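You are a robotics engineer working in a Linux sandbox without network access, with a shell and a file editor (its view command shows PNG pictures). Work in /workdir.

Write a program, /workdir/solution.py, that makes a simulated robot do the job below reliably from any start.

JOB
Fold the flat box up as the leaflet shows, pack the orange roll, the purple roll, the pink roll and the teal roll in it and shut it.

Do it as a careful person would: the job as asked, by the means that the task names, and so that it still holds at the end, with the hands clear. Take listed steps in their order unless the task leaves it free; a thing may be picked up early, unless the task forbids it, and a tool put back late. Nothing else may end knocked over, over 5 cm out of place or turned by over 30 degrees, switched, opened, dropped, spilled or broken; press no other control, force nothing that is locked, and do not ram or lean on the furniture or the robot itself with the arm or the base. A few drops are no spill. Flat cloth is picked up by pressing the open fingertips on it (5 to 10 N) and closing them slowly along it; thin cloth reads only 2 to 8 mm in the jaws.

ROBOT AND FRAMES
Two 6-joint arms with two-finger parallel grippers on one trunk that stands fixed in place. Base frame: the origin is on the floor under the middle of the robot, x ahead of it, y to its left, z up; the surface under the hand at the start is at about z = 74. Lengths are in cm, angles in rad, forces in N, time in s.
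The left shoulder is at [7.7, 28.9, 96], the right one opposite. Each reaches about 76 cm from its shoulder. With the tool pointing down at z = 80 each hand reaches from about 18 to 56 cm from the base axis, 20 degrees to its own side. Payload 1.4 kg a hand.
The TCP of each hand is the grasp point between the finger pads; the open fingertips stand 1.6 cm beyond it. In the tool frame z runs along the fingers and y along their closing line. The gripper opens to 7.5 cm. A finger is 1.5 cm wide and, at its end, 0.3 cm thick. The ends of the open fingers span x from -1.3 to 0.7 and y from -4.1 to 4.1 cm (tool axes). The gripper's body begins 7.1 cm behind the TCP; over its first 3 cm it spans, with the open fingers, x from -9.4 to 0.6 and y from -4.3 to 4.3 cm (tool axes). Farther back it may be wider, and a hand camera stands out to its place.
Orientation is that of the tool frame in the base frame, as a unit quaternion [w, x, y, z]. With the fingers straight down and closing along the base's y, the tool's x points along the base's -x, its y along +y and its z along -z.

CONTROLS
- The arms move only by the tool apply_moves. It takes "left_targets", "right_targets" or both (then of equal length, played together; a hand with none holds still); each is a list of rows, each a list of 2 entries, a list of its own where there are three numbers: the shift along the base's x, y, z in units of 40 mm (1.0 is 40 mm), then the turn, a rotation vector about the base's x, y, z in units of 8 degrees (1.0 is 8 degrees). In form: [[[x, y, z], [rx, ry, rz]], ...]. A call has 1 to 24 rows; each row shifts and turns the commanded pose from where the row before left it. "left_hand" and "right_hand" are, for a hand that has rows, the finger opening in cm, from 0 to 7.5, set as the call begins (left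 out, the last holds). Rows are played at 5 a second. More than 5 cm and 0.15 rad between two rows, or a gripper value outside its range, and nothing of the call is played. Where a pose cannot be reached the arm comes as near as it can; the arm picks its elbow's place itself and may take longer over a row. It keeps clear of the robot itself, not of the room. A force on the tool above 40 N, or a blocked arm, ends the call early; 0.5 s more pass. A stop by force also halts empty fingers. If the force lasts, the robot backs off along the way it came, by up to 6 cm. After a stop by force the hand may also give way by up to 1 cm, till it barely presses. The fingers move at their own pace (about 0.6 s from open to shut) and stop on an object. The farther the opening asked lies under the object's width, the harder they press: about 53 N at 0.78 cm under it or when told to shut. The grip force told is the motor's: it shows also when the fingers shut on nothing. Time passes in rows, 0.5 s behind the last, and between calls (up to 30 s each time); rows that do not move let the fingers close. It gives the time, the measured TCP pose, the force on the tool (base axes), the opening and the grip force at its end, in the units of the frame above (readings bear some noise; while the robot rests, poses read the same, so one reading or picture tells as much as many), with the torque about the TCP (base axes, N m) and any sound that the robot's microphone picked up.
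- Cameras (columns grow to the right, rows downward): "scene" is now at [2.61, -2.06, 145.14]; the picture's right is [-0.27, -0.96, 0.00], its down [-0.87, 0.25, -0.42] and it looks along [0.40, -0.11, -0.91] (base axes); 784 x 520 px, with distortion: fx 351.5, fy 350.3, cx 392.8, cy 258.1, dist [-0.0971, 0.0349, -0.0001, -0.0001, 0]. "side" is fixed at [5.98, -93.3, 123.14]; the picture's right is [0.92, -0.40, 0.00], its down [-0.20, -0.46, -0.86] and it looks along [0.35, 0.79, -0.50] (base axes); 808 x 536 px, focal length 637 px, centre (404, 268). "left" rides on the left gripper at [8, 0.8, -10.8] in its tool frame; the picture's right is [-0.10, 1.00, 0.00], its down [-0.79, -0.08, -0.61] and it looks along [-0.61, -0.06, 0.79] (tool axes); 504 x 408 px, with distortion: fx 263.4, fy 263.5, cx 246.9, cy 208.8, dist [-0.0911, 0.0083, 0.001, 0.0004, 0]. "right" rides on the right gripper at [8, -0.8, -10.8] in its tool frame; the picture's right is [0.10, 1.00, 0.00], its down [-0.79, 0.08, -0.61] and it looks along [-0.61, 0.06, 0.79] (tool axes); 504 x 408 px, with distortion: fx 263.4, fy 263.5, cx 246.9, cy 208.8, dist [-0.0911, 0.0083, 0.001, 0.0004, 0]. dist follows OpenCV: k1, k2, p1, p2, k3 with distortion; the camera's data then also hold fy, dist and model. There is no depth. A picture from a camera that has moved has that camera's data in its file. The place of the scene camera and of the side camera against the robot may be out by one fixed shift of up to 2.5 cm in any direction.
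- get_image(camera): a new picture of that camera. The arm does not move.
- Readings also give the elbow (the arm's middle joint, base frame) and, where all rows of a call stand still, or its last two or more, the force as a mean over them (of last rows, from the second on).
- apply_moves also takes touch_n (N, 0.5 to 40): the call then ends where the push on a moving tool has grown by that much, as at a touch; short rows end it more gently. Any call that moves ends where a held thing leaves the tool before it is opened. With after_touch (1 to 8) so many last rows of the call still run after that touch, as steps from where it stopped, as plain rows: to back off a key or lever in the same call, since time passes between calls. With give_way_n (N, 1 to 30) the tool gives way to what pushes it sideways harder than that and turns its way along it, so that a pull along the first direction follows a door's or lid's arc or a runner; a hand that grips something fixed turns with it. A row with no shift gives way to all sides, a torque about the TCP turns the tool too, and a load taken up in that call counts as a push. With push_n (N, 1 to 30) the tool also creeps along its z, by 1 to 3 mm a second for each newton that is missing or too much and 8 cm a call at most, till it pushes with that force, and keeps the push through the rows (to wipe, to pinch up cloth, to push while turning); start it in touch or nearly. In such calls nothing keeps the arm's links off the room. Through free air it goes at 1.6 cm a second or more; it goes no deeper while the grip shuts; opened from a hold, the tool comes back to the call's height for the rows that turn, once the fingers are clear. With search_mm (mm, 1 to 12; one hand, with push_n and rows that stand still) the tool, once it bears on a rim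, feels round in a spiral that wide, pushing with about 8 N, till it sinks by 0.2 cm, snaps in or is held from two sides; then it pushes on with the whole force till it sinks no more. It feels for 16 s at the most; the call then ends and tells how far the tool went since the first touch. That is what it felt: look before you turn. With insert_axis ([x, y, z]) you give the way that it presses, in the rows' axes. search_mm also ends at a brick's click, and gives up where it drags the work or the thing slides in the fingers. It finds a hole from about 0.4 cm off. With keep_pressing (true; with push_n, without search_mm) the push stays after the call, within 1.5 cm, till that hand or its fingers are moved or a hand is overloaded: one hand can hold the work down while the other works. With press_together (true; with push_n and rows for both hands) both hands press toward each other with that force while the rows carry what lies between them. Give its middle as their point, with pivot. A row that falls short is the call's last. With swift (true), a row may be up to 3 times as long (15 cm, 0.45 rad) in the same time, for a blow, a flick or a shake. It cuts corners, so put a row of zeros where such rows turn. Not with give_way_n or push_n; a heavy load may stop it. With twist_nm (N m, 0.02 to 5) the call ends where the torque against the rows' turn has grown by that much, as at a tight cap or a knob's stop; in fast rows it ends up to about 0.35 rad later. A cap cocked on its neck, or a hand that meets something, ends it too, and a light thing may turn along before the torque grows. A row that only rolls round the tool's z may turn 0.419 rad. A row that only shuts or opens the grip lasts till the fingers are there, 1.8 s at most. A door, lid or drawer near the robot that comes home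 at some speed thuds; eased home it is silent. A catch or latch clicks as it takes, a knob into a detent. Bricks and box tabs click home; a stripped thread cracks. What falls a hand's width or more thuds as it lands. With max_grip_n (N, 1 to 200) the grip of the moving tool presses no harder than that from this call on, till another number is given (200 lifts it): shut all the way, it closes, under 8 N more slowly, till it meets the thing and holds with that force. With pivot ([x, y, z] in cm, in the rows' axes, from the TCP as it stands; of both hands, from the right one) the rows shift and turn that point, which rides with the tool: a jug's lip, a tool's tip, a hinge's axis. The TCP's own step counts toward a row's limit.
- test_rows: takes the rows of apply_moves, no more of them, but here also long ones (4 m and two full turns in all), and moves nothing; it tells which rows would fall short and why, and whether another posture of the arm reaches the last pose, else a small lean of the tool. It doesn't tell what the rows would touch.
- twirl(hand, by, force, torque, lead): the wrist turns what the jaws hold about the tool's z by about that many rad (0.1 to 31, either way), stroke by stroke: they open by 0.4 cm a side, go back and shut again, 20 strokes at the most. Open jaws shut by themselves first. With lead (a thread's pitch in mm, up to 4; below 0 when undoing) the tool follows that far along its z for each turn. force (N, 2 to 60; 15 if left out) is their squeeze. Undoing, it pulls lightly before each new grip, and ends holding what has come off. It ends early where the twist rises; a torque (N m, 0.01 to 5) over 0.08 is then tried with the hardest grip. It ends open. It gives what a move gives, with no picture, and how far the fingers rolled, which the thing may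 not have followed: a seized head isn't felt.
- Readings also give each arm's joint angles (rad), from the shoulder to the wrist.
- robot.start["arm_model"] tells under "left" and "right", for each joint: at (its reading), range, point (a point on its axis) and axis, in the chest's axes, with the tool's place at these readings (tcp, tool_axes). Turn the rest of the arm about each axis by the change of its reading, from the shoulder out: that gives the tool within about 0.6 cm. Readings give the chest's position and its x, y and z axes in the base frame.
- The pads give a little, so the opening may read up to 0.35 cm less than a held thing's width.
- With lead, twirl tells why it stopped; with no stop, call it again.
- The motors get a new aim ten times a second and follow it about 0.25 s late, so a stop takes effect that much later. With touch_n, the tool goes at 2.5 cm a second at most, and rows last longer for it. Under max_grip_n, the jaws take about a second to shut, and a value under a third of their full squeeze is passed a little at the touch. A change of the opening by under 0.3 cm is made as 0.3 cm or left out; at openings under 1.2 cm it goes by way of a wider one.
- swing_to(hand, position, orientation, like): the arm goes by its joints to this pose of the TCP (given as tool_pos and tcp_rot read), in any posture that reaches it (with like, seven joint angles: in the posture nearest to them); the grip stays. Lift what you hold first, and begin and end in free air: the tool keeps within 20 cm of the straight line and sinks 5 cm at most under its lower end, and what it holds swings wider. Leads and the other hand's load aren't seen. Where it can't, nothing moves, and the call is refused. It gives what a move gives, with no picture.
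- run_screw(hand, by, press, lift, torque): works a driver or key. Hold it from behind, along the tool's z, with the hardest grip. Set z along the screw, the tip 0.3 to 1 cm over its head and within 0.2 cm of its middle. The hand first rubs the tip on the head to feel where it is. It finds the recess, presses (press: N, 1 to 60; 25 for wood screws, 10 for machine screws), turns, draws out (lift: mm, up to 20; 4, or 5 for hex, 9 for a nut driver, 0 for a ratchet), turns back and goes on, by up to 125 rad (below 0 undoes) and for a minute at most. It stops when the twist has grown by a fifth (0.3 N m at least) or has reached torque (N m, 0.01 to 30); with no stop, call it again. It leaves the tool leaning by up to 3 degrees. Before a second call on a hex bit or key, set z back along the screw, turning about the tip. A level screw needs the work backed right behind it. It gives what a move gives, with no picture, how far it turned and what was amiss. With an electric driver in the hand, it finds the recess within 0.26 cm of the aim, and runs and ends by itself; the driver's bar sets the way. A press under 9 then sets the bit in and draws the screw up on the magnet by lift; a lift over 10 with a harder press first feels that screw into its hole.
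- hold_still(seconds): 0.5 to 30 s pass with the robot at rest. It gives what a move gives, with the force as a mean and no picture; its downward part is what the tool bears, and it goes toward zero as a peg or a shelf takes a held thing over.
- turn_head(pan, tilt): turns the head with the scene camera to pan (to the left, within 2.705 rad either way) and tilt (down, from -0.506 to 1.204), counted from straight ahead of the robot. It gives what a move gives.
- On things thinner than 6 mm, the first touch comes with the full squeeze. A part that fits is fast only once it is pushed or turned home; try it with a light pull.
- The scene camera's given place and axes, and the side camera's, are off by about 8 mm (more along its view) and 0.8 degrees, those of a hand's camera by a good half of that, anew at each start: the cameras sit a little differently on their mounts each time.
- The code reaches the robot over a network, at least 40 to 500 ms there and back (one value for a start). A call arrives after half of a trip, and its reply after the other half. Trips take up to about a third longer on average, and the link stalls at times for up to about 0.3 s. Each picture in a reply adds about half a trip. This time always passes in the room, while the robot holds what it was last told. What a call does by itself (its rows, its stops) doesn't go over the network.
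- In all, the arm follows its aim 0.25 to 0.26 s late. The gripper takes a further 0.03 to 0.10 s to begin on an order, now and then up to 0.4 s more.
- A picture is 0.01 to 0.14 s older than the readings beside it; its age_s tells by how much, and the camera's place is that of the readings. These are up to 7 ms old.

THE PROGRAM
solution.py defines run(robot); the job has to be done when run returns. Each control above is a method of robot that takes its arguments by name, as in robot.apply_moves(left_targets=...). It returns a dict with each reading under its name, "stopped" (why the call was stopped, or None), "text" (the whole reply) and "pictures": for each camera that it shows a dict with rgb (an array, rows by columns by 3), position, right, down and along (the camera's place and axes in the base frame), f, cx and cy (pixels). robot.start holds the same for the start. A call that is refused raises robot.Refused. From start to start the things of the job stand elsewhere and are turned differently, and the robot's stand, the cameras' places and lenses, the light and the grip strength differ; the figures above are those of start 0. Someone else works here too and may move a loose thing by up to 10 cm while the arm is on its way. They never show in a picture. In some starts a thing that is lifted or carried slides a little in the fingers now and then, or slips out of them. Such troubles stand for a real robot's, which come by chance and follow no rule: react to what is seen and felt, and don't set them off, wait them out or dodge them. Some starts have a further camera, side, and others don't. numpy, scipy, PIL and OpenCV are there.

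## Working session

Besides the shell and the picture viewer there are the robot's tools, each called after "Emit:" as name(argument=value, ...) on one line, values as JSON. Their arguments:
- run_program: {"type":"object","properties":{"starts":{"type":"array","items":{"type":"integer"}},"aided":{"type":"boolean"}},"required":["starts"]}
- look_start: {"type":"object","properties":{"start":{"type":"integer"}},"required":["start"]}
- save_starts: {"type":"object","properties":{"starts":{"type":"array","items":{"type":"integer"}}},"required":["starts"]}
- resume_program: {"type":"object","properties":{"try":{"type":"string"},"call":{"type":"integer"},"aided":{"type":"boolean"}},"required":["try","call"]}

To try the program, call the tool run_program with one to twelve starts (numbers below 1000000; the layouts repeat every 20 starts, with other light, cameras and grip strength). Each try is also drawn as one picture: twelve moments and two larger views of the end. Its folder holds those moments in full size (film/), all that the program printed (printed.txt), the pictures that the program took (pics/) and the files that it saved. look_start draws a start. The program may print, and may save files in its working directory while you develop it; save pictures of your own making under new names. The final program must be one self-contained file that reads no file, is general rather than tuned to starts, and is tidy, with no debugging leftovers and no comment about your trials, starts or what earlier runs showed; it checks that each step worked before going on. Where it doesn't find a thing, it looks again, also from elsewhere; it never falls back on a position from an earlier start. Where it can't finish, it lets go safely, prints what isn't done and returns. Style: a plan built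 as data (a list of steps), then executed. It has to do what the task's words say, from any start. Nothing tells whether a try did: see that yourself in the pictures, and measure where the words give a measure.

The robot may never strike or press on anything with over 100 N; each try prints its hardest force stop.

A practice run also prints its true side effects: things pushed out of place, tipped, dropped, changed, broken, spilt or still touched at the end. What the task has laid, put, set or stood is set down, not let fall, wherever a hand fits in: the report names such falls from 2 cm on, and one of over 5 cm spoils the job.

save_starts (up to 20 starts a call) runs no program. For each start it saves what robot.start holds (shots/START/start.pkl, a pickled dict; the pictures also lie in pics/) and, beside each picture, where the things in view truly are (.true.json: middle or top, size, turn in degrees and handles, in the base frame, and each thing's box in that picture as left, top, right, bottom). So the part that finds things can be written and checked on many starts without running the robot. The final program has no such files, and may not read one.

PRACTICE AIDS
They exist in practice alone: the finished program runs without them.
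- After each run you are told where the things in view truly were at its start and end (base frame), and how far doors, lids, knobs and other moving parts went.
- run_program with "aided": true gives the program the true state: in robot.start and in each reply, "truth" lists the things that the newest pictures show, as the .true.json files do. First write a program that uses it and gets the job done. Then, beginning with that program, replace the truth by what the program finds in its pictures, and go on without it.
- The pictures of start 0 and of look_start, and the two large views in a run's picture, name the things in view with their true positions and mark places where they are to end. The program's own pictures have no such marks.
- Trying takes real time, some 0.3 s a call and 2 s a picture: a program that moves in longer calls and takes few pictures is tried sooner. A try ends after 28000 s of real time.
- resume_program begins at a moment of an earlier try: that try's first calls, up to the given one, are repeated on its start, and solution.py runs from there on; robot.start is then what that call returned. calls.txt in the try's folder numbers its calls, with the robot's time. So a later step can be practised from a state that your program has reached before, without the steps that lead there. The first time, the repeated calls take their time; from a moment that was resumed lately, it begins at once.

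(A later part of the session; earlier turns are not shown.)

Emit:
run_program(starts=[60,61,62,63,65,68,70,72,74,75,76,77], aided=true)

```text
start 60: the program ran to its end; ended at 1018 s after 460 calls; force stops 0; side effects: none; picture: runs/114_start60/film.png
truly, at the start (base frame, cm): flat box middle [30.7, -24.7, 74.1], turned -175.0 degrees; orange roll middle [35.7, 11.8, 75.5], turned -140.0 degrees; flat box inside top [30.7, -24.9, 74.3], turned -175.0 degrees; purple roll middle [35.7, 3.2, 75.5], turned -105.0 degrees; pink roll middle [44.3, 11.8, 75.5], turned -70.0 degrees; teal roll middle [44.3, 3.2, 75.5], turned -35.0 degrees; label roll tray middle [40.0, 7.5, 74.6], turned -90.0 degrees; flat box left side middle [40.8, -23.8, 74.1], turned to 0.0 degrees (shut 90.0, open 0.0); flat box front wall middle [29.7, -14.1, 74.1], turned to -0.0 degrees (shut 90.0, open 0.0); flat box right side middle [20.6, -25.6, 74.1], turned to 0.0 degrees (shut 90.0, open 0.0); flat box back wall middle [31.7, -35.3, 74.1], turned to -0.0 degrees (shut 90.0, open 0.0); flat box wall top middle [29.5, -11.9, 74.1], turned to 0.0 degrees (shut 90.0, open 0.0); flat box left front ear middle [39.8, -13.1, 74.1], turned to 0.0 degrees (shut 90.0, open 0.0); flat box inner wall middle [29.3, -9.6, 74.1], turned to 0.0 degrees (shut 90.0, open 0.0); flat box right front ear middle [19.7, -14.9, 74.1], turned to 0.0 degrees (shut 90.0, open 0.0); flat box left back ear middle [41.7, -34.3, 74.1], turned to 0.0 degrees (shut 90.0, open 0.0)
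truly, at the end (base frame, cm): flat box middle [39.3, -21.2, 74.2], turned 171.0 degrees; orange roll middle [35.7, 11.8, 75.5], turned -140.0 degrees; flat box inside top [39.3, -21.4, 74.3], turned 171.0 degrees; purple roll middle [35.7, 3.2, 75.5], turned -105.0 degrees; pink roll middle [44.3, 11.8, 75.5], turned -70.0 degrees; teal roll middle [44.3, 3.2, 75.5], turned -35.0 degrees; flat box lid flap middle [34.5, -51.2, 74.2], turned to 0.0 degrees (shut 90.0, open 0.0); flat box right lid wing middle [26.9, -40.5, 74.2], turned to 0.1 degrees (shut 90.0, open 0.0); door lever middle [8.9, 57.2, 102.1], turned to -0.0 degrees (shut 0.0, open 40.0); flat box lid middle [36.1, -41.7, 74.1], turned to 0.0 degrees (shut 90.0, open 0.0); flat box right back ear middle [29.2, -30.3, 76.1], turned to -7.5 degrees (shut 90.0, open 0.0); flat box left lid wing middle [45.1, -43.4, 74.2], turned to 0.1 degrees (shut 90.0, open 0.0); flat box back wall middle [37.6, -31.7, 74.1], turned to -0.0 degrees (shut 90.0, open 0.0); label roll tray middle [40.0, 7.5, 74.6], turned -90.0 degrees; flat box left back ear middle [46.1, -33.0, 76.1], turned to -5.1 degrees (shut 90.0, open 0.0); flat box right side middle [31.1, -19.9, 76.1], turned to 85.6 degrees (shut 90.0, open 0.0)
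truly, parts that move: flat box left side turns from 90 (shut) to 0 (open) degrees: 0 at the start, 0 to 146.1 on the way, 84 at the end; flat box front wall turns from 90 (shut) to 0 (open) degrees: -0 at the start, -0 to 0.3 on the way, -0 at the end; flat box right side turns from 90 (shut) to 0 (open) degrees: 0 at the start, 0 to 148.1 on the way, 85.6 at the end; flat box back wall turns from 90 (shut) to 0 (open) degrees: -0 at the start, -0.5 to 0.7 on the way, -0 at the end; flat box wall top turns from 90 (shut) to 0 (open) degrees: 0 at the start, 0 to 0 on the way, -0 at the end; flat box left front ear turns from 90 (shut) to 0 (open) degrees: 0 at the start, -21.8 to 0 on the way, -5 at the end; flat box inner wall turns from 90 (shut) to 0 (open) degrees: 0 at the start, 0 to 0 on the way, 0 at the end; flat box right front ear turns from 90 (shut) to 0 (open) degrees: 0 at the start, -27 to 0.2 on the way, -7.3 at the end
Trying to fold the far back ear in: the box is not seen where it should be
Trying to fold the far back ear in: the box is not seen where it should be
Trying to fold the far back ear in: the box is not seen where it should be
Trying to fold the far back ear in: the box is not seen where it should be
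Trying to fold the far back ear in: the box is not seen where it should be
Trying to fold the far back ear in: the box is not seen where it should be
Trying to fold the far back ear in: the box is not seen where it should be
Not done from step 6 fold the far back ear in

start 61: the program ran to its end; ended at 2640 s after 1224 calls; force stops 0; side effects: none; picture: runs/114_start61/film.png
truly, at the start (base frame, cm): flat box middle [42.7, -26.0, 74.1], turned 174.0 degrees; orange roll middle [40.7, 11.8, 75.5], turned -140.0 degrees; flat box inside top [42.6, -26.1, 74.3], turned 174.0 degrees; purple roll middle [40.7, 3.2, 75.5], turned -105.0 degrees; pink roll middle [49.3, 11.8, 75.5], turned -70.0 degrees; teal roll middle [49.3, 3.2, 75.5], turned -35.0 degrees; flat box right side middle [32.6, -24.9, 74.1], turned to 0.0 degrees (shut 90.0, open 0.0); door lever middle [13.9, 57.2, 102.1], turned to -0.0 degrees (shut 0.0, open 40.0); flat box right front ear middle [33.8, -14.2, 74.1], turned to 0.0 degrees (shut 90.0, open 0.0); flat box front wall middle [43.8, -15.4, 74.1], turned to -0.0 degrees (shut 90.0, open 0.0); flat box wall top middle [44.1, -13.1, 74.1], turned to 0.0 degrees (shut 90.0, open 0.0); flat box inner wall middle [44.3, -10.9, 74.1], turned to 0.0 degrees (shut 90.0, open 0.0); flat box right back ear middle [31.5, -35.3, 74.1], turned to 0.0 degrees (shut 90.0, open 0.0); flat box back wall middle [41.5, -36.5, 74.1], turned to -0.0 degrees (shut 90.0, open 0.0); flat box left side middle [52.7, -27.1, 74.1], turned to 0.0 degrees (shut 90.0, open 0.0); flat box left front ear middle [53.9, -16.4, 74.1], turned to 0.0 degrees (shut 90.0, open 0.0)
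truly, at the end (base frame, cm): flat box middle [37.9, -13.2, 74.1], turned -176.0 degrees; orange roll middle [34.5, -16.7, 75.4], turned -173.0 degrees; flat box inside top [37.9, -13.4, 74.3], turned -176.0 degrees; purple roll middle [41.0, -16.8, 75.4], turned -42.0 degrees; pink roll middle [34.5, -10.3, 75.4], turned -87.0 degrees; teal roll middle [40.8, -10.3, 75.4], turned 24.0 degrees; door lever middle [13.9, 57.2, 102.1], turned to -0.0 degrees (shut 0.0, open 40.0); flat box right back ear middle [32.5, -21.9, 76.1], turned to 90.0 degrees (shut 90.0, open 0.0); label roll tray middle [45.0, 7.3, 74.6], turned -90.0 degrees; flat box back wall middle [38.4, -22.0, 76.1], turned to 87.5 degrees (shut 90.0, open 0.0)
truly, parts that move: flat box right side turns from 90 (shut) to 0 (open) degrees: 0 at the start, -0.2 to 147.2 on the way, 89.5 at the end; door lever turns from 0 (shut) to 40 (open) degrees: -0 at the start, -0 to -0 on the way, -0 at the end; flat box right front ear turns from 90 (shut) to 0 (open) degrees: 0 at the start, -24.7 to 161.1 on the way, 89.5 at the end; flat box front wall turns from 90 (shut) to 0 (open) degrees: -0 at the start, -3.2 to 90.9 on the way, 89.3 at the end; flat box wall top turns from 90 (shut) to 0 (open) degrees: 0 at the start, -0.1 to 108 on the way, 91.8 at the end; flat box inner wall turns from 90 (shut) to 0 (open) degrees: 0 at the start, -2.6 to 110.9 on the way, 88.3 at the end; flat box right back ear turns from 90 (shut) to 0 (open) degrees: 0 at the start, -25 to 164.4 on the way, 90 at the end; flat box back wall turns from 90 (shut) to 0 (open) degrees: -0 at the start, -6.2 to 90.7 on the way, 87.5 at the end
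Trying to fold the near wing in: the fingers missed the near wing
all done

start 62: the program ran to its end; ended at 3519 s after 1949 calls; force stops 0; side effects: none; picture: runs/114_start62/film.png
truly, at the start (base frame, cm): flat box middle [27.7, -13.9, 74.1], turned -166.0 degrees; orange roll middle [31.6, 19.7, 75.5], turned -144.0 degrees; flat box inside top [27.8, -14.1, 74.3], turned -166.0 degrees; purple roll middle [30.9, 11.2, 75.5], turned -109.0 degrees; pink roll middle [40.2, 19.1, 75.5], turned -74.0 degrees; teal roll middle [39.5, 10.5, 75.5], turned -39.0 degrees; flat box left side middle [37.5, -11.5, 74.1], turned to 0.0 degrees (shut 90.0, open 0.0); flat box front wall middle [25.1, -3.6, 74.1], turned to -0.0 degrees (shut 90.0, open 0.0); flat box left front ear middle [34.9, -1.1, 74.1], turned to 0.0 degrees (shut 90.0, open 0.0); flat box wall top middle [24.6, -1.4, 74.1], turned to 0.0 degrees (shut 90.0, open 0.0); flat box back wall middle [30.3, -24.2, 74.1], turned to -0.0 degrees (shut 90.0, open 0.0); flat box left back ear middle [40.1, -21.7, 74.1], turned to 0.0 degrees (shut 90.0, open 0.0); flat box inner wall middle [24.0, 0.8, 74.1], turned to 0.0 degrees (shut 90.0, open 0.0); flat box right side middle [17.9, -16.4, 74.1], turned to 0.0 degrees (shut 90.0, open 0.0); label roll tray middle [35.5, 15.1, 74.6], turned -94.0 degrees; flat box right front ear middle [15.3, -6.0, 74.1], turned to 0.0 degrees (shut 90.0, open 0.0)
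truly, at the end (base frame, cm): flat box middle [46.6, -6.6, 74.1], turned -176.0 degrees; orange roll middle [43.8, -10.3, 75.4], turned -81.0 degrees; flat box inside top [46.6, -6.7, 74.3], turned -176.0 degrees; purple roll middle [49.3, -9.9, 75.4], turned -147.0 degrees; pink roll middle [43.2, -4.0, 75.4], turned -83.0 degrees; teal roll middle [49.1, -3.7, 75.4], turned 27.0 degrees; label roll tray middle [35.9, 14.6, 74.6], turned -93.0 degrees; door lever middle [3.9, 62.2, 102.1], turned to -0.0 degrees (shut 0.0, open 40.0); flat box wall top middle [46.0, 1.8, 78.1], turned to 89.8 degrees (shut 90.0, open 0.0); flat box right front ear middle [40.3, 1.4, 76.1], turned to 89.5 degrees (shut 90.0, open 0.0); flat box front wall middle [46.0, 2.1, 76.1], turned to 89.2 degrees (shut 90.0, open 0.0); flat box inner wall middle [46.0, 1.4, 76.1], turned to 89.2 degrees (shut 90.0, open 0.0)
truly, parts that move: flat box left side turns from 90 (shut) to 0 (open) degrees: 0 at the start, 0 to 147.1 on the way, 88.9 at the end; flat box front wall turns from 90 (shut) to 0 (open) degrees: -0 at the start, -2.5 to 91.2 on the way, 89.2 at the end; flat box left front ear turns from 90 (shut) to 0 (open) degrees: 0 at the start, -24.4 to 151.9 on the way, 89.5 at the end; flat box wall top turns from 90 (shut) to 0 (open) degrees: 0 at the start, -0.1 to 98.2 on the way, 89.8 at the end; flat box back wall turns from 90 (shut) to 0 (open) degrees: -0 at the start, -4.4 to 90.7 on the way, 86.9 at the end; flat box left back ear turns from 90 (shut) to 0 (open) degrees: 0 at the start, -24.7 to 162 on the way, 89.5 at the end; flat box inner wall turns from 90 (shut) to 0 (open) degrees: 0 at the start, -0.2 to 110.4 on the way, 89.2 at the end; flat box right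 side turns from 90 (shut) to 0 (open) degrees: 0 at the start, 0 to 147.8 on the way, 89.5 at the end
Trying to fold the near wing in: the near wing does not come off the table
Trying to fold the near wing in: the near wing does not come off the table
Trying to fold the near wing in: the fingers missed the near wing
all done

start 63: the program ran to its end; ended at 2285 s after 1167 calls; force stops 0; side effects: none; picture: runs/114_start63/film.png
truly, at the start (base frame, cm): flat box middle [50.1, -17.2, 74.1], turned 174.0 degrees; orange roll middle [40.7, 26.8, 75.5], turned -140.0 degrees; flat box inside top [50.1, -17.3, 74.3], turned 174.0 degrees; purple roll middle [40.7, 18.2, 75.5], turned -105.0 degrees; pink roll middle [49.3, 26.8, 75.5], turned -70.0 degrees; teal roll middle [49.3, 18.2, 75.5], turned -35.0 degrees; label roll tray middle [45.0, 22.5, 74.6], turned -90.0 degrees; flat box right front ear middle [41.2, -5.4, 74.1], turned to 0.0 degrees (shut 90.0, open 0.0); flat box right side middle [40.1, -16.1, 74.1], turned to 0.0 degrees (shut 90.0, open 0.0); flat box front wall middle [51.2, -6.6, 74.1], turned to -0.0 degrees (shut 90.0, open 0.0); flat box wall top middle [51.5, -4.3, 74.1], turned to 0.0 degrees (shut 90.0, open 0.0); flat box right back ear middle [39.0, -26.6, 74.1], turned to 0.0 degrees (shut 90.0, open 0.0); flat box inner wall middle [51.7, -2.1, 74.1], turned to 0.0 degrees (shut 90.0, open 0.0); flat box back wall middle [49.0, -27.7, 74.1], turned to -0.0 degrees (shut 90.0, open 0.0); flat box right lid wing middle [38.8, -37.1, 74.1], turned to 0.0 degrees (shut 90.0, open 0.0); flat box left front ear middle [61.3, -7.5, 74.1], turned to 0.0 degrees (shut 90.0, open 0.0)
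truly, at the end (base frame, cm): flat box middle [40.1, -17.1, 74.1], turned 169.0 degrees; orange roll middle [36.1, -19.6, 75.4], turned 153.0 degrees; flat box inside top [40.1, -17.3, 74.3], turned 169.0 degrees; purple roll middle [43.3, -21.1, 75.4], turned -156.0 degrees; pink roll middle [37.4, -13.4, 75.4], turned -91.0 degrees; teal roll middle [43.9, -14.6, 75.4], turned -11.0 degrees; label roll tray middle [45.1, 22.5, 74.6], turned -90.0 degrees; flat box right back ear middle [32.7, -24.2, 76.1], turned to 89.7 degrees (shut 90.0, open 0.0); flat box back wall middle [38.4, -25.7, 76.1], turned to 87.0 degrees (shut 90.0, open 0.0); flat box left back ear middle [44.4, -26.4, 76.1], turned to 89.7 degrees (shut 90.0, open 0.0)
truly, parts that move: flat box right front ear turns from 90 (shut) to 0 (open) degrees: 0 at the start, -27.1 to 162.1 on the way, 89.5 at the end; flat box right side turns from 90 (shut) to 0 (open) degrees: 0 at the start, 0 to 148.1 on the way, 89.5 at the end; flat box front wall turns from 90 (shut) to 0 (open) degrees: -0 at the start, -3 to 91 on the way, 89.2 at the end; flat box wall top turns from 90 (shut) to 0 (open) degrees: 0 at the start, -0.1 to 98.6 on the way, 90.3 at the end; flat box right back ear turns from 90 (shut) to 0 (open) degrees: 0 at the start, -27.5 to 164.1 on the way, 89.7 at the end; flat box inner wall turns from 90 (shut) to 0 (open) degrees: 0 at the start, -0.2 to 110.3 on the way, 88.6 at the end; flat box back wall turns from 90 (shut) to 0 (open) degrees: -0 at the start, -1.4 to 90.7 on the way, 87 at the end; flat box right lid wing turns from 90 (shut) to 0 (open) degrees: 0 at the start, 0 to 165.3 on the way, 87.2 at the end
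Trying to fold the near side up: the fingers missed the near side
Trying to pack the orange roll: the orange roll is not where it was
all done

start 65: the program ran to its end; ended at 2540 s after 1135 calls; force stops 2, the hardest at 40 N; side effects: none; picture: runs/114_start65/film.png
truly, at the start (base frame, cm): flat box middle [32.9, -13.7, 74.1], turned 164.0 degrees; orange roll middle [29.9, 21.4, 75.5], turned -136.0 degrees; flat box inside top [32.9, -13.9, 74.3], turned 164.0 degrees; purple roll middle [30.5, 12.8, 75.5], turned -101.0 degrees; pink roll middle [38.5, 22.0, 75.5], turned -66.0 degrees; teal roll middle [39.1, 13.4, 75.5], turned -31.0 degrees; flat box right front ear middle [26.3, -0.5, 74.1], turned to 0.0 degrees (shut 90.0, open 0.0); flat box right side middle [23.2, -10.8, 74.1], turned to 0.0 degrees (shut 90.0, open 0.0); flat box front wall middle [36.0, -3.5, 74.1], turned to -0.0 degrees (shut 90.0, open 0.0); flat box wall top middle [36.6, -1.3, 74.1], turned to 0.0 degrees (shut 90.0, open 0.0); flat box inner wall middle [37.2, 0.9, 74.1], turned to 0.0 degrees (shut 90.0, open 0.0); label roll tray middle [34.5, 17.4, 74.6], turned -86.0 degrees; flat box right back ear middle [20.3, -21.0, 74.1], turned to 0.0 degrees (shut 90.0, open 0.0); flat box left front ear middle [45.7, -6.2, 74.1], turned to 0.0 degrees (shut 90.0, open 0.0); flat box back wall middle [29.9, -23.9, 74.1], turned to -0.0 degrees (shut 90.0, open 0.0); flat box left side middle [42.6, -16.6, 74.1], turned to 0.0 degrees (shut 90.0, open 0.0)
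truly, at the end (base frame, cm): flat box middle [38.0, -17.8, 74.2], turned 165.0 degrees; orange roll middle [29.9, 21.4, 75.5], turned -136.0 degrees; flat box inside top [37.9, -18.0, 74.3], turned 165.0 degrees; purple roll middle [30.5, 12.8, 75.5], turned -101.0 degrees; pink roll middle [38.5, 22.0, 75.5], turned -66.0 degrees; teal roll middle [39.1, 13.4, 75.5], turned -31.0 degrees; flat box lid flap middle [30.3, -47.2, 74.1], turned to 0.0 degrees (shut 90.0, open 0.0); label roll tray middle [34.5, 17.4, 74.6], turned -86.0 degrees; flat box right lid wing middle [23.8, -35.8, 74.2], turned to 0.6 degrees (shut 90.0, open 0.0); flat box lid middle [32.7, -37.9, 74.2], turned to -0.2 degrees (shut 90.0, open 0.0); flat box left lid wing middle [41.5, -40.5, 74.2], turned to 0.3 degrees (shut 90.0, open 0.0); flat box right back ear middle [29.9, -24.7, 76.2], turned to 80.7 degrees (shut 90.0, open 0.0); flat box back wall middle [35.3, -28.1, 74.2], turned to 0.1 degrees (shut 90.0, open 0.0); flat box left back ear middle [41.7, -27.5, 76.3], turned to 87.2 degrees (shut 90.0, open 0.0)
truly, parts that move: flat box right front ear turns from 90 (shut) to 0 (open) degrees: 0 at the start, -26.6 to 162.5 on the way, 88.2 at the end; flat box right side turns from 90 (shut) to 0 (open) degrees: 0 at the start, 0 to 147.8 on the way, 85.9 at the end; flat box front wall turns from 90 (shut) to 0 (open) degrees: -0 at the start, -3.8 to 91.1 on the way, 52.1 at the end; flat box wall top turns from 90 (shut) to 0 (open) degrees: 0 at the start, -4.8 to 112.4 on the way, 25.7 at the end; flat box inner wall turns from 90 (shut) to 0 (open) degrees: 0 at the start, -2.9 to 121.4 on the way, 72 at the end; flat box right back ear turns from 90 (shut) to 0 (open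) degrees: 0 at the start, -27 to 164.8 on the way, 80.7 at the end; flat box left front ear turns from 90 (shut) to 0 (open) degrees: 0 at the start, -23.8 to 131.1 on the way, 82.9 at the end; flat box back wall turns from 90 (shut) to 0 (open) degrees: -0 at the start, -7.9 to 13.3 on the way, 0.1 at the end
Trying to roll the inner wall in and lock its tabs: the tabs do not go into their slots
Trying to roll the inner wall in and lock its tabs: the tabs do not go into their slots
Trying to roll the inner wall in and lock its tabs: the tabs do not go into their slots
Trying to roll the inner wall in and lock its tabs: the tabs do not go into their slots
Trying to roll the inner wall in and lock its tabs: the tabs do not go into their slots
Trying to roll the inner wall in and lock its tabs: the tabs do not go into their slots
Trying to roll the inner wall in and lock its tabs: the tabs do not go into their slots
Not done from step 11 roll the inner wall in and lock its tabs

start 68: the program ran to its end; ended at 3150 s after 1400 calls; force stops 1, the hardest at 40 N; side effects: none; picture: runs/114_start68/film.png
truly, at the start (base frame, cm): flat box middle [42.6, -22.8, 74.1], turned -175.0 degrees; orange roll middle [34.6, 7.6, 75.5], turned -133.0 degrees; flat box inside top [42.7, -22.9, 74.3], turned -175.0 degrees; purple roll middle [35.7, -0.9, 75.5], turned -98.0 degrees; pink roll middle [43.1, 8.7, 75.5], turned -63.0 degrees; teal roll middle [44.2, 0.1, 75.5], turned -28.0 degrees; flat box right side middle [32.6, -23.6, 74.1], turned to 0.0 degrees (shut 90.0, open 0.0); flat box right front ear middle [31.7, -12.8, 74.1], turned to 0.0 degrees (shut 90.0, open 0.0); flat box right back ear middle [33.4, -34.1, 74.1], turned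 to 0.0 degrees (shut 90.0, open 0.0); flat box front wall middle [41.8, -12.2, 74.1], turned to -0.0 degrees (shut 90.0, open 0.0); flat box wall top middle [41.6, -9.9, 74.1], turned to 0.0 degrees (shut 90.0, open 0.0); flat box back wall middle [43.5, -33.3, 74.1], turned to -0.0 degrees (shut 90.0, open 0.0); flat box inner wall middle [41.4, -7.6, 74.1], turned to 0.0 degrees (shut 90.0, open 0.0); flat box left side middle [52.7, -21.9, 74.1], turned to 0.0 degrees (shut 90.0, open 0.0); label roll tray middle [39.4, 3.9, 74.6], turned -83.0 degrees; flat box left front ear middle [51.9, -11.2, 74.1], turned to 0.0 degrees (shut 90.0, open 0.0)
truly, at the end (base frame, cm): flat box middle [40.9, -15.3, 74.1], turned 172.0 degrees; orange roll middle [36.9, -18.2, 75.4], turned -105.0 degrees; flat box inside top [40.9, -15.4, 74.3], turned 172.0 degrees; purple roll middle [43.5, -19.3, 75.4], turned -84.0 degrees; pink roll middle [38.0, -11.4, 75.4], turned -75.0 degrees; teal roll middle [44.3, -13.1, 75.4], turned 77.0 degrees; door lever middle [8.9, 52.2, 102.1], turned to -0.0 degrees (shut 0.0, open 40.0); flat box right back ear middle [33.8, -22.6, 76.1], turned to 89.3 degrees (shut 90.0, open 0.0); flat box back wall middle [39.6, -23.9, 76.1], turned to 86.9 degrees (shut 90.0, open 0.0); label roll tray middle [39.4, 4.3, 74.6], turned -84.0 degrees
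truly, parts that move: flat box right side turns from 90 (shut) to 0 (open) degrees: 0 at the start, 0 to 149.2 on the way, 89.5 at the end; flat box right front ear turns from 90 (shut) to 0 (open) degrees: 0 at the start, -29.8 to 161.6 on the way, 89.5 at the end; flat box right back ear turns from 90 (shut) to 0 (open) degrees: 0 at the start, -30.2 to 163.4 on the way, 89.3 at the end; flat box front wall turns from 90 (shut) to 0 (open) degrees: -0 at the start, -3 to 90.7 on the way, 89.2 at the end; flat box wall top turns from 90 (shut) to 0 (open) degrees: 0 at the start, -0.2 to 109.2 on the way, 90.8 at the end; flat box back wall turns from 90 (shut) to 0 (open) degrees: -0 at the start, -1.5 to 90.7 on the way, 86.9 at the end; flat box inner wall turns from 90 (shut) to 0 (open) degrees: 0 at the start, -1.5 to 110.8 on the way, 88.4 at the end; flat box left side turns from 90 (shut) to 0 (open) degrees: 0 at the start, 0 to 147.4 on the way, 89.5 at the end
Trying to fold the far side up: the fingers missed the far side
all done

start 70: the program ran to its end; ended at 696 s after 324 calls; force stops 0; side effects: none; picture: runs/114_start70/film.png
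truly, at the start (base frame, cm): flat box middle [32.1, -17.1, 74.1], turned -167.0 degrees; orange roll middle [30.7, 16.8, 75.5], turned -140.0 degrees; flat box inside top [32.1, -17.2, 74.3], turned -167.0 degrees; purple roll middle [30.7, 8.2, 75.5], turned -105.0 degrees; pink roll middle [39.3, 16.8, 75.5], turned -70.0 degrees; teal roll middle [39.3, 8.2, 75.5], turned -35.0 degrees; flat box front wall middle [29.7, -6.7, 74.1], turned to -0.0 degrees (shut 90.0, open 0.0); flat box wall top middle [29.2, -4.5, 74.1], turned to 0.0 degrees (shut 90.0, open 0.0); flat box inner wall middle [28.7, -2.3, 74.1], turned to 0.0 degrees (shut 90.0, open 0.0); flat box left front ear middle [39.5, -4.3, 74.1], turned to 0.0 degrees (shut 90.0, open 0.0); label roll tray middle [35.0, 12.5, 74.6], turned -90.0 degrees; flat box left side middle [42.0, -14.8, 74.1], turned to 0.0 degrees (shut 90.0, open 0.0); flat box right front ear middle [19.9, -8.8, 74.1], turned to 0.0 degrees (shut 90.0, open 0.0); flat box right side middle [22.2, -19.3, 74.1], turned to 0.0 degrees (shut 90.0, open 0.0); flat box back wall middle [34.4, -27.4, 74.1], turned to -0.0 degrees (shut 90.0, open 0.0); flat box left back ear middle [44.3, -25.1, 74.1], turned to 0.0 degrees (shut 90.0, open 0.0)
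truly, at the end (base frame, cm): flat box middle [42.2, -17.9, 74.2], turned 171.0 degrees; orange roll middle [30.7, 16.8, 75.5], turned -140.0 degrees; flat box inside top [42.2, -18.1, 74.3], turned 171.0 degrees; purple roll middle [30.7, 8.2, 75.5], turned -105.0 degrees; pink roll middle [39.3, 16.8, 75.5], turned -70.0 degrees; teal roll middle [39.3, 8.2, 75.5], turned -35.0 degrees; flat box lid flap middle [37.4, -47.9, 74.2], turned to 0.0 degrees (shut 90.0, open 0.0); flat box right lid wing middle [29.8, -37.2, 74.2], turned to 0.5 degrees (shut 90.0, open 0.0); label roll tray middle [35.0, 12.5, 74.6], turned -90.0 degrees; flat box lid middle [38.9, -38.4, 74.2], turned to -0.0 degrees (shut 90.0, open 0.0); flat box right back ear middle [30.6, -26.7, 74.5], turned to 0.1 degrees (shut 90.0, open 0.0); door lever middle [3.9, 62.2, 102.1], turned to -0.0 degrees (shut 0.0, open 40.0); flat box left lid wing middle [48.0, -40.1, 74.2], turned to -0.3 degrees (shut 90.0, open 0.0); flat box back wall middle [40.5, -28.4, 74.2], turned to 0.0 degrees (shut 90.0, open 0.0)
truly, parts that move: flat box front wall turns from 90 (shut) to 0 (open) degrees: -0 at the start, -0 to 1.3 on the way, 0.2 at the end; flat box wall top turns from 90 (shut) to 0 (open) degrees: 0 at the start, 0 to 0.2 on the way, -0 at the end; flat box inner wall turns from 90 (shut) to 0 (open) degrees: 0 at the start, 0 to 0.1 on the way, 0 at the end; flat box left front ear turns from 90 (shut) to 0 (open) degrees: 0 at the start, -16.8 to 0 on the way, -1.5 at the end; flat box left side turns from 90 (shut) to 0 (open) degrees: 0 at the start, 0 to 144.1 on the way, 83 at the end; flat box right front ear turns from 90 (shut) to 0 (open) degrees: 0 at the start, 0 to 1.4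 on the way, 1 at the end; flat box right side turns from 90 (shut) to 0 (open) degrees: 0 at the start, 0 to 55.1 on the way, 11.5 at the end; flat box back wall turns from 90 (shut) to 0 (open) degrees: -0 at the start, -1.3 to 0.1 on the way, 0 at the end
Trying to fold the near side up: the box is not seen where it should be
Trying to fold the near side up: the box is not seen where it should be
Trying to fold the near side up: the box is not seen where it should be
Trying to fold the near side up: the box is not seen where it should be
Trying to fold the near side up: the box is not seen where it should be
Trying to fold the near side up: the box is not seen where it should be
Trying to fold the near side up: the box is not seen where it should be
Not done from step 5 fold the near side up

start 72: the program ran to its end; ended at 3300 s after 1223 calls; force stops 0; side effects: none; picture: runs/114_start72/film.png
truly, at the start (base frame, cm): flat box middle [36.2, -30.8, 74.1], turned -175.0 degrees; orange roll middle [36.2, 13.1, 75.5], turned -144.0 degrees; flat box inside top [36.2, -30.9, 74.3], turned -175.0 degrees; purple roll middle [35.6, 4.5, 75.5], turned -109.0 degrees; pink roll middle [44.8, 12.5, 75.5], turned -74.0 degrees; teal roll middle [44.1, 3.9, 75.5], turned -39.0 degrees; flat box front wall middle [35.4, -20.2, 74.1], turned to -0.0 degrees (shut 90.0, open 0.0); flat box wall top middle [35.2, -17.9, 74.1], turned to 0.0 degrees (shut 90.0, open 0.0); flat box inner wall middle [35.0, -15.7, 74.1], turned to 0.0 degrees (shut 90.0, open 0.0); flat box right front ear middle [25.3, -20.9, 74.1], turned to 0.0 degrees (shut 90.0, open 0.0); label roll tray middle [40.2, 8.5, 74.6], turned -94.0 degrees; flat box right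 side middle [26.1, -31.6, 74.1], turned to 0.0 degrees (shut 90.0, open 0.0); flat box left front ear middle [45.4, -19.2, 74.1], turned to 0.0 degrees (shut 90.0, open 0.0); flat box left side middle [46.3, -30.0, 74.1], turned to 0.0 degrees (shut 90.0, open 0.0); flat box back wall middle [37.1, -41.4, 74.1], turned to -0.0 degrees (shut 90.0, open 0.0); flat box right back ear middle [27.0, -42.1, 74.1], turned to 0.0 degrees (shut 90.0, open 0.0)
truly, at the end (base frame, cm): flat box middle [39.7, -11.5, 74.1], turned 177.0 degrees; orange roll middle [35.8, -14.8, 75.4], turned 50.0 degrees; flat box inside top [39.7, -11.7, 74.3], turned 177.0 degrees; purple roll middle [35.8, 5.3, 77.0], turned -27.0 degrees; pink roll middle [44.7, 12.2, 75.5], turned -73.0 degrees; teal roll middle [44.2, 3.6, 75.5], turned -39.0 degrees; flat box lid flap middle [38.1, -38.4, 84.7], turned to 53.2 degrees (shut 90.0, open 0.0); flat box right lid wing middle [30.9, -30.0, 81.0], turned to 89.0 degrees (shut 90.0, open 0.0); door lever middle [8.9, 57.2, 102.1], turned to -0.0 degrees (shut 0.0, open 40.0); flat box lid middle [38.5, -30.9, 79.6], turned to -0.2 degrees (shut 90.0, open 0.0); label roll tray middle [40.1, 8.1, 74.6], turned -93.0 degrees; flat box left lid wing middle [46.3, -30.9, 81.0], turned to 90.1 degrees (shut 90.0, open 0.0); flat box right back ear middle [33.3, -19.5, 76.1], turned to 88.9 degrees (shut 90.0, open 0.0)
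truly, parts that move: flat box front wall turns from 90 (shut) to 0 (open) degrees: -0 at the start, -1.4 to 90.7 on the way, 89.2 at the end; flat box wall top turns from 90 (shut) to 0 (open) degrees: 0 at the start, -0.1 to 98.1 on the way, 89.9 at the end; flat box inner wall turns from 90 (shut) to 0 (open) degrees: 0 at the start, -0.1 to 111.4 on the way, 89 at the end; flat box right front ear turns from 90 (shut) to 0 (open) degrees: 0 at the start, -32.9 to 161.6 on the way, 89.5 at the end; flat box right side turns from 90 (shut) to 0 (open) degrees: 0 at the start, 0 to 150 on the way, 88.9 at the end; flat box left front ear turns from 90 (shut) to 0 (open) degrees: 0 at the start, -27.9 to 154.4 on the way, 89.5 at the end; flat box left side turns from 90 (shut) to 0 (open) degrees: 0 at the start, 0 to 148.6 on the way, 88.9 at the end; flat box back wall turns from 90 (shut) to 0 (open) degrees: -0 at the start, -1.7 to 71.5 on the way, 26.9 at the end
Trying to pack the purple roll: the fingers missed the purple roll
Trying to pack the purple roll: the purple roll cannot be seen
Trying to pack the purple roll: the purple roll cannot be seen
Trying to pack the purple roll: the purple roll cannot be seen
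Trying to pack the purple roll: the purple roll cannot be seen
Trying to pack the purple roll: the purple roll cannot be seen
Trying to pack the purple roll: the purple roll cannot be seen
Not done from step 16 pack the purple roll

start 74: the program ran to its end; ended at 3100 s after 1240 calls; force stops 0; side effects: none; picture: runs/114_start74/film.png
truly, at the start (base frame, cm): flat box middle [35.2, -19.3, 74.1], turned 147.0 degrees; orange roll middle [31.4, 14.2, 75.5], turned -146.0 degrees; flat box inside top [35.1, -19.4, 74.3], turned 147.0 degrees; purple roll middle [30.5, 5.6, 75.5], turned -111.0 degrees; pink roll middle [40.0, 13.2, 75.5], turned -76.0 degrees; teal roll middle [39.0, 4.7, 75.5], turned -41.0 degrees; flat box right side middle [26.7, -13.8, 74.1], turned to 0.0 degrees (shut 90.0, open 0.0); flat box right back ear middle [21.0, -22.7, 74.1], turned to 0.0 degrees (shut 90.0, open 0.0); flat box right front ear middle [32.5, -4.8, 74.1], turned to 0.0 degrees (shut 90.0, open 0.0); flat box back wall middle [29.5, -28.2, 74.1], turned to -0.0 degrees (shut 90.0, open 0.0); flat box front wall middle [40.9, -10.3, 74.1], turned to -0.0 degrees (shut 90.0, open 0.0); flat box wall top middle [42.2, -8.4, 74.1], turned to 0.0 degrees (shut 90.0, open 0.0); label roll tray middle [35.2, 9.4, 74.6], turned -96.0 degrees; flat box inner wall middle [43.4, -6.5, 74.1], turned to 0.0 degrees (shut 90.0, open 0.0); flat box left side middle [43.7, -24.7, 74.1], turned to 0.0 degrees (shut 90.0, open 0.0); flat box left back ear middle [38.0, -33.6, 74.1], turned to 0.0 degrees (shut 90.0, open 0.0)
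truly, at the end (base frame, cm): flat box middle [39.5, -11.1, 74.1], turned 179.0 degrees; orange roll middle [36.1, -14.7, 75.4], turned -100.0 degrees; flat box inside top [39.4, -11.2, 74.3], turned 179.0 degrees; purple roll middle [42.6, -14.3, 75.4], turned -96.0 degrees; pink roll middle [36.4, -8.4, 75.4], turned -92.0 degrees; teal roll middle [38.4, 4.4, 77.0], turned -44.0 degrees; flat box lid flap middle [39.0, -39.0, 82.6], turned to 55.7 degrees (shut 90.0, open 0.0); flat box right lid wing middle [31.4, -30.6, 79.8], turned to 89.0 degrees (shut 90.0, open 0.0); door lever middle [3.9, 57.2, 102.1], turned to -0.0 degrees (shut 0.0, open 40.0); flat box lid middle [39.2, -31.0, 78.4], turned to -0.6 degrees (shut 90.0, open 0.0); label roll tray middle [34.8, 8.9, 74.6], turned -97.0 degrees; flat box left lid wing middle [46.8, -30.9, 79.8], turned to 91.7 degrees (shut 90.0, open 0.0); flat box right back ear middle [33.4, -19.3, 76.1], turned to 89.1 degrees (shut 90.0, open 0.0); flat box back wall middle [39.3, -21.6, 74.8], turned to 20.8 degrees (shut 90.0, open 0.0)
truly, parts that move: flat box right side turns from 90 (shut) to 0 (open) degrees: 0 at the start, 0 to 147.5 on the way, 88.9 at the end; flat box right back ear turns from 90 (shut) to 0 (open) degrees: 0 at the start, -25.2 to 164.6 on the way, 89.1 at the end; flat box right front ear turns from 90 (shut) to 0 (open) degrees: 0 at the start, -24.9 to 164.3 on the way, 89.5 at the end; flat box back wall turns from 90 (shut) to 0 (open) degrees: -0 at the start, -7.8 to 59.9 on the way, 20.8 at the end; flat box front wall turns from 90 (shut) to 0 (open) degrees: -0 at the start, -3.5 to 90.9 on the way, 89.2 at the end; flat box wall top turns from 90 (shut) to 0 (open) degrees: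 0 at the start, -0.1 to 104.1 on the way, 89.4 at the end; flat box inner wall turns from 90 (shut) to 0 (open) degrees: 0 at the start, -0.8 to 111 on the way, 89.6 at the end; flat box left side turns from 90 (shut) to 0 (open) degrees: 0 at the start, 0 to 150.4 on the way, 88.9 at the end
Trying to pack the teal roll: the fingers missed the teal roll
Trying to pack the teal roll: the teal roll cannot be seen
Trying to pack the teal roll: the teal roll cannot be seen
Trying to pack the teal roll: the teal roll cannot be seen
Trying to pack the teal roll: the teal roll cannot be seen
Trying to pack the teal roll: the teal roll cannot be seen
Trying to pack the teal roll: the teal roll cannot be seen
Not done from step 18 pack the teal roll

start 75: the program ran to its end; ended at 2479 s after 1313 calls; force stops 1, the hardest at 40 N; side effects: none; picture: runs/114_start75/film.png
truly, at the start (base frame, cm): flat box middle [34.8, -27.0, 74.1], turned 144.0 degrees; orange roll middle [31.0, 12.5, 75.5], turned -141.0 degrees; flat box inside top [34.6, -27.2, 74.3], turned 144.0 degrees; purple roll middle [30.9, 3.9, 75.5], turned -106.0 degrees; pink roll middle [39.6, 12.4, 75.5], turned -71.0 degrees; teal roll middle [39.5, 3.8, 75.5], turned -36.0 degrees; flat box right side middle [26.6, -21.0, 74.1], turned to 0.0 degrees (shut 90.0, open 0.0); flat box front wall middle [41.0, -18.4, 74.1], turned to -0.0 degrees (shut 90.0, open 0.0); flat box right front ear middle [33.0, -12.4, 74.1], turned to 0.0 degrees (shut 90.0, open 0.0); flat box wall top middle [42.4, -16.6, 74.1], turned to 0.0 degrees (shut 90.0, open 0.0); flat box inner wall middle [43.7, -14.8, 74.1], turned to 0.0 degrees (shut 90.0, open 0.0); flat box left side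 middle [42.9, -33.0, 74.1], turned to 0.0 degrees (shut 90.0, open 0.0); flat box back wall middle [28.5, -35.6, 74.1], turned to -0.0 degrees (shut 90.0, open 0.0); flat box left front ear middle [49.2, -24.3, 74.1], turned to 0.0 degrees (shut 90.0, open 0.0); flat box right back ear middle [20.4, -29.6, 74.1], turned to 0.0 degrees (shut 90.0, open 0.0); label roll tray middle [35.3, 8.2, 74.6], turned -91.0 degrees
truly, at the end (base frame, cm): flat box middle [42.7, -10.1, 74.1], turned 178.0 degrees; orange roll middle [39.6, -13.7, 75.4], turned -97.0 degrees; flat box inside top [42.7, -10.3, 74.3], turned 178.0 degrees; purple roll middle [46.1, -13.8, 75.4], turned -91.0 degrees; pink roll middle [39.7, -6.6, 75.4], turned -86.0 degrees; teal roll middle [46.1, -6.9, 75.4], turned -20.0 degrees; door lever middle [3.9, 57.2, 102.1], turned to -0.0 degrees (shut 0.0, open 40.0); label roll tray middle [35.1, 8.9, 74.6], turned -90.0 degrees; flat box right back ear middle [36.6, -18.3, 76.1], turned to 89.7 degrees (shut 90.0, open 0.0)
truly, parts that move: flat box right side turns from 90 (shut) to 0 (open) degrees: 0 at the start, 0 to 147.3 on the way, 89.5 at the end; flat box front wall turns from 90 (shut) to 0 (open) degrees: -0 at the start, -1 to 90.9 on the way, 89.2 at the end; flat box right front ear turns from 90 (shut) to 0 (open) degrees: 0 at the start, -24.7 to 162.6 on the way, 89.5 at the end; flat box wall top turns from 90 (shut) to 0 (open) degrees: 0 at the start, -0.3 to 98.4 on the way, 86.6 at the end; flat box inner wall turns from 90 (shut) to 0 (open) degrees: 0 at the start, -0.8 to 110.8 on the way, 92.4 at the end; flat box left side turns from 90 (shut) to 0 (open) degrees: 0 at the start, 0 to 146.3 on the way, 89.5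 at the end; flat box back wall turns from 90 (shut) to 0 (open) degrees: -0 at the start, -1 to 90.7 on the way, 87 at the end; flat box left front ear turns from 90 (shut) to 0 (open) degrees: 0 at the start, -22.3 to 152.5 on the way, 89.5 at the end
all done

start 76: the program ran to its end; ended at 2520 s after 1275 calls; force stops 0; side effects: none; picture: runs/114_start76/film.png
truly, at the start (base frame, cm): flat box middle [33.8, -32.7, 74.1], turned -175.0 degrees; orange roll middle [35.7, 11.8, 75.5], turned -140.0 degrees; flat box inside top [33.9, -32.8, 74.3], turned -175.0 degrees; purple roll middle [35.7, 3.2, 75.5], turned -105.0 degrees; pink roll middle [44.3, 11.8, 75.5], turned -70.0 degrees; teal roll middle [44.3, 3.2, 75.5], turned -35.0 degrees; flat box front wall middle [32.8, -22.1, 74.1], turned to -0.0 degrees (shut 90.0, open 0.0); flat box wall top middle [32.6, -19.8, 74.1], turned to 0.0 degrees (shut 90.0, open 0.0); label roll tray middle [40.0, 7.5, 74.6], turned -90.0 degrees; flat box inner wall middle [32.4, -17.6, 74.1], turned to 0.0 degrees (shut 90.0, open 0.0); flat box left front ear middle [42.9, -21.0, 74.1], turned to 0.0 degrees (shut 90.0, open 0.0); flat box left side middle [43.9, -31.7, 74.1], turned to 0.0 degrees (shut 90.0, open 0.0); flat box right front ear middle [22.8, -22.9, 74.1], turned to 0.0 degrees (shut 90.0, open 0.0); flat box right side middle [23.8, -33.6, 74.1], turned to 0.0 degrees (shut 90.0, open 0.0); flat box back wall middle [34.8, -43.3, 74.1], turned to -0.0 degrees (shut 90.0, open 0.0); flat box left back ear middle [44.9, -42.2, 74.1], turned to 0.0 degrees (shut 90.0, open 0.0)
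truly, at the end (base frame, cm): flat box middle [41.1, -12.5, 74.1], turned 173.0 degrees; orange roll middle [37.5, -15.7, 75.4], turned -111.0 degrees; flat box inside top [41.0, -12.6, 74.3], turned 173.0 degrees; purple roll middle [43.5, -16.5, 75.4], turned -57.0 degrees; pink roll middle [38.0, -8.9, 75.4], turned -85.0 degrees; teal roll middle [44.4, -10.1, 75.4], turned 56.0 degrees; door lever middle [8.9, 57.2, 102.1], turned to -0.0 degrees (shut 0.0, open 40.0); label roll tray middle [40.0, 7.5, 74.6], turned -90.0 degrees; flat box right back ear middle [34.1, -20.0, 76.1], turned to 89.5 degrees (shut 90.0, open 0.0)
truly, parts that move: flat box front wall turns from 90 (shut) to 0 (open) degrees: -0 at the start, -1.3 to 91.3 on the way, 89.2 at the end; flat box wall top turns from 90 (shut) to 0 (open) degrees: 0 at the start, -0.2 to 101.6 on the way, 90.5 at the end; flat box inner wall turns from 90 (shut) to 0 (open) degrees: 0 at the start, -1 to 110.2 on the way, 88.8 at the end; flat box left front ear turns from 90 (shut) to 0 (open) degrees: 0 at the start, -18.4 to 153 on the way, 89.5 at the end; flat box left side turns from 90 (shut) to 0 (open) degrees: 0 at the start, 0 to 144.8 on the way, 89.5 at the end; flat box right front ear turns from 90 (shut) to 0 (open) degrees: 0 at the start, -16.3 to 160.3 on the way, 89.5 at the end; flat box right side turns from 90 (shut) to 0 (open) degrees: 0 at the start, 0 to 144.2 on the way, 89.5 at the end; flat box back wall turns from 90 (shut) to 0 (open) degrees: -0 at the start, -1.3 to 90.7 on the way, 87 at the end
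Trying to pack the purple roll: the purple roll is not where it was
all done

start 77: the program ran to its end; ended at 2657 s after 1252 calls; force stops 1, the hardest at 40 N; side effects: none; picture: runs/114_start77/film.png
truly, at the start (base frame, cm): flat box middle [43.0, -21.0, 74.1], turned -173.0 degrees; orange roll middle [40.7, 11.8, 75.5], turned -140.0 degrees; flat box inside top [43.0, -21.2, 74.3], turned -173.0 degrees; purple roll middle [40.7, 3.2, 75.5], turned -105.0 degrees; pink roll middle [49.3, 11.8, 75.5], turned -70.0 degrees; teal roll middle [49.3, 3.2, 75.5], turned -35.0 degrees; flat box right side middle [32.9, -22.3, 74.1], turned to 0.0 degrees (shut 90.0, open 0.0); flat box right front ear middle [31.6, -11.6, 74.1], turned to 0.0 degrees (shut 90.0, open 0.0); flat box front wall middle [41.7, -10.5, 74.1], turned to -0.0 degrees (shut 90.0, open 0.0); flat box wall top middle [41.4, -8.2, 74.1], turned to 0.0 degrees (shut 90.0, open 0.0); flat box inner wall middle [41.1, -6.0, 74.1], turned to 0.0 degrees (shut 90.0, open 0.0); label roll tray middle [45.0, 7.5, 74.6], turned -90.0 degrees; flat box right back ear middle [34.3, -32.7, 74.1], turned to 0.0 degrees (shut 90.0, open 0.0); flat box back wall middle [44.3, -31.6, 74.1], turned to -0.0 degrees (shut 90.0, open 0.0); flat box left side middle [53.0, -19.8, 74.1], turned to 0.0 degrees (shut 90.0, open 0.0); flat box left front ear middle [51.7, -9.1, 74.1], turned to 0.0 degrees (shut 90.0, open 0.0)
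truly, at the end (base frame, cm): flat box middle [38.9, -12.0, 74.1], turned 177.0 degrees; orange roll middle [35.7, -15.1, 75.4], turned -69.0 degrees; flat box inside top [38.9, -12.1, 74.3], turned 177.0 degrees; purple roll middle [41.6, -15.6, 75.4], turned -49.0 degrees; pink roll middle [35.8, -8.6, 75.4], turned -89.0 degrees; teal roll middle [41.9, -9.1, 75.4], turned 7.0 degrees; door lever middle [13.9, 57.2, 102.1], turned to -0.0 degrees (shut 0.0, open 40.0); label roll tray middle [45.0, 7.5, 74.6], turned -90.0 degrees; flat box right back ear middle [32.5, -20.0, 76.1], turned to 89.8 degrees (shut 90.0, open 0.0)
truly, parts that move: flat box right side turns from 90 (shut) to 0 (open) degrees: 0 at the start, 0 to 148.2 on the way, 89.5 at the end; flat box right front ear turns from 90 (shut) to 0 (open) degrees: 0 at the start, -26.9 to 160.5 on the way, 89.5 at the end; flat box front wall turns from 90 (shut) to 0 (open) degrees: -0 at the start, -1.8 to 91.2 on the way, 89.2 at the end; flat box wall top turns from 90 (shut) to 0 (open) degrees: 0 at the start, -0.1 to 97.9 on the way, 91.1 at the end; flat box inner wall turns from 90 (shut) to 0 (open) degrees: 0 at the start, -0.7 to 111.3 on the way, 88.4 at the end; flat box right back ear turns from 90 (shut) to 0 (open) degrees: 0 at the start, -27.2 to 163.4 on the way, 89.8 at the end; flat box back wall turns from 90 (shut) to 0 (open) degrees: -0 at the start, -0.8 to 90.7 on the way, 87.2 at the end; flat box left side turns from 90 (shut) to 0 (open) degrees: 0 at the start, 0 to 149.3 on the way, 89.5 at the end
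Trying to fold the near side up: the fingers missed the near side
Trying to fold the far wing in: the fingers missed the far wing
all done
```

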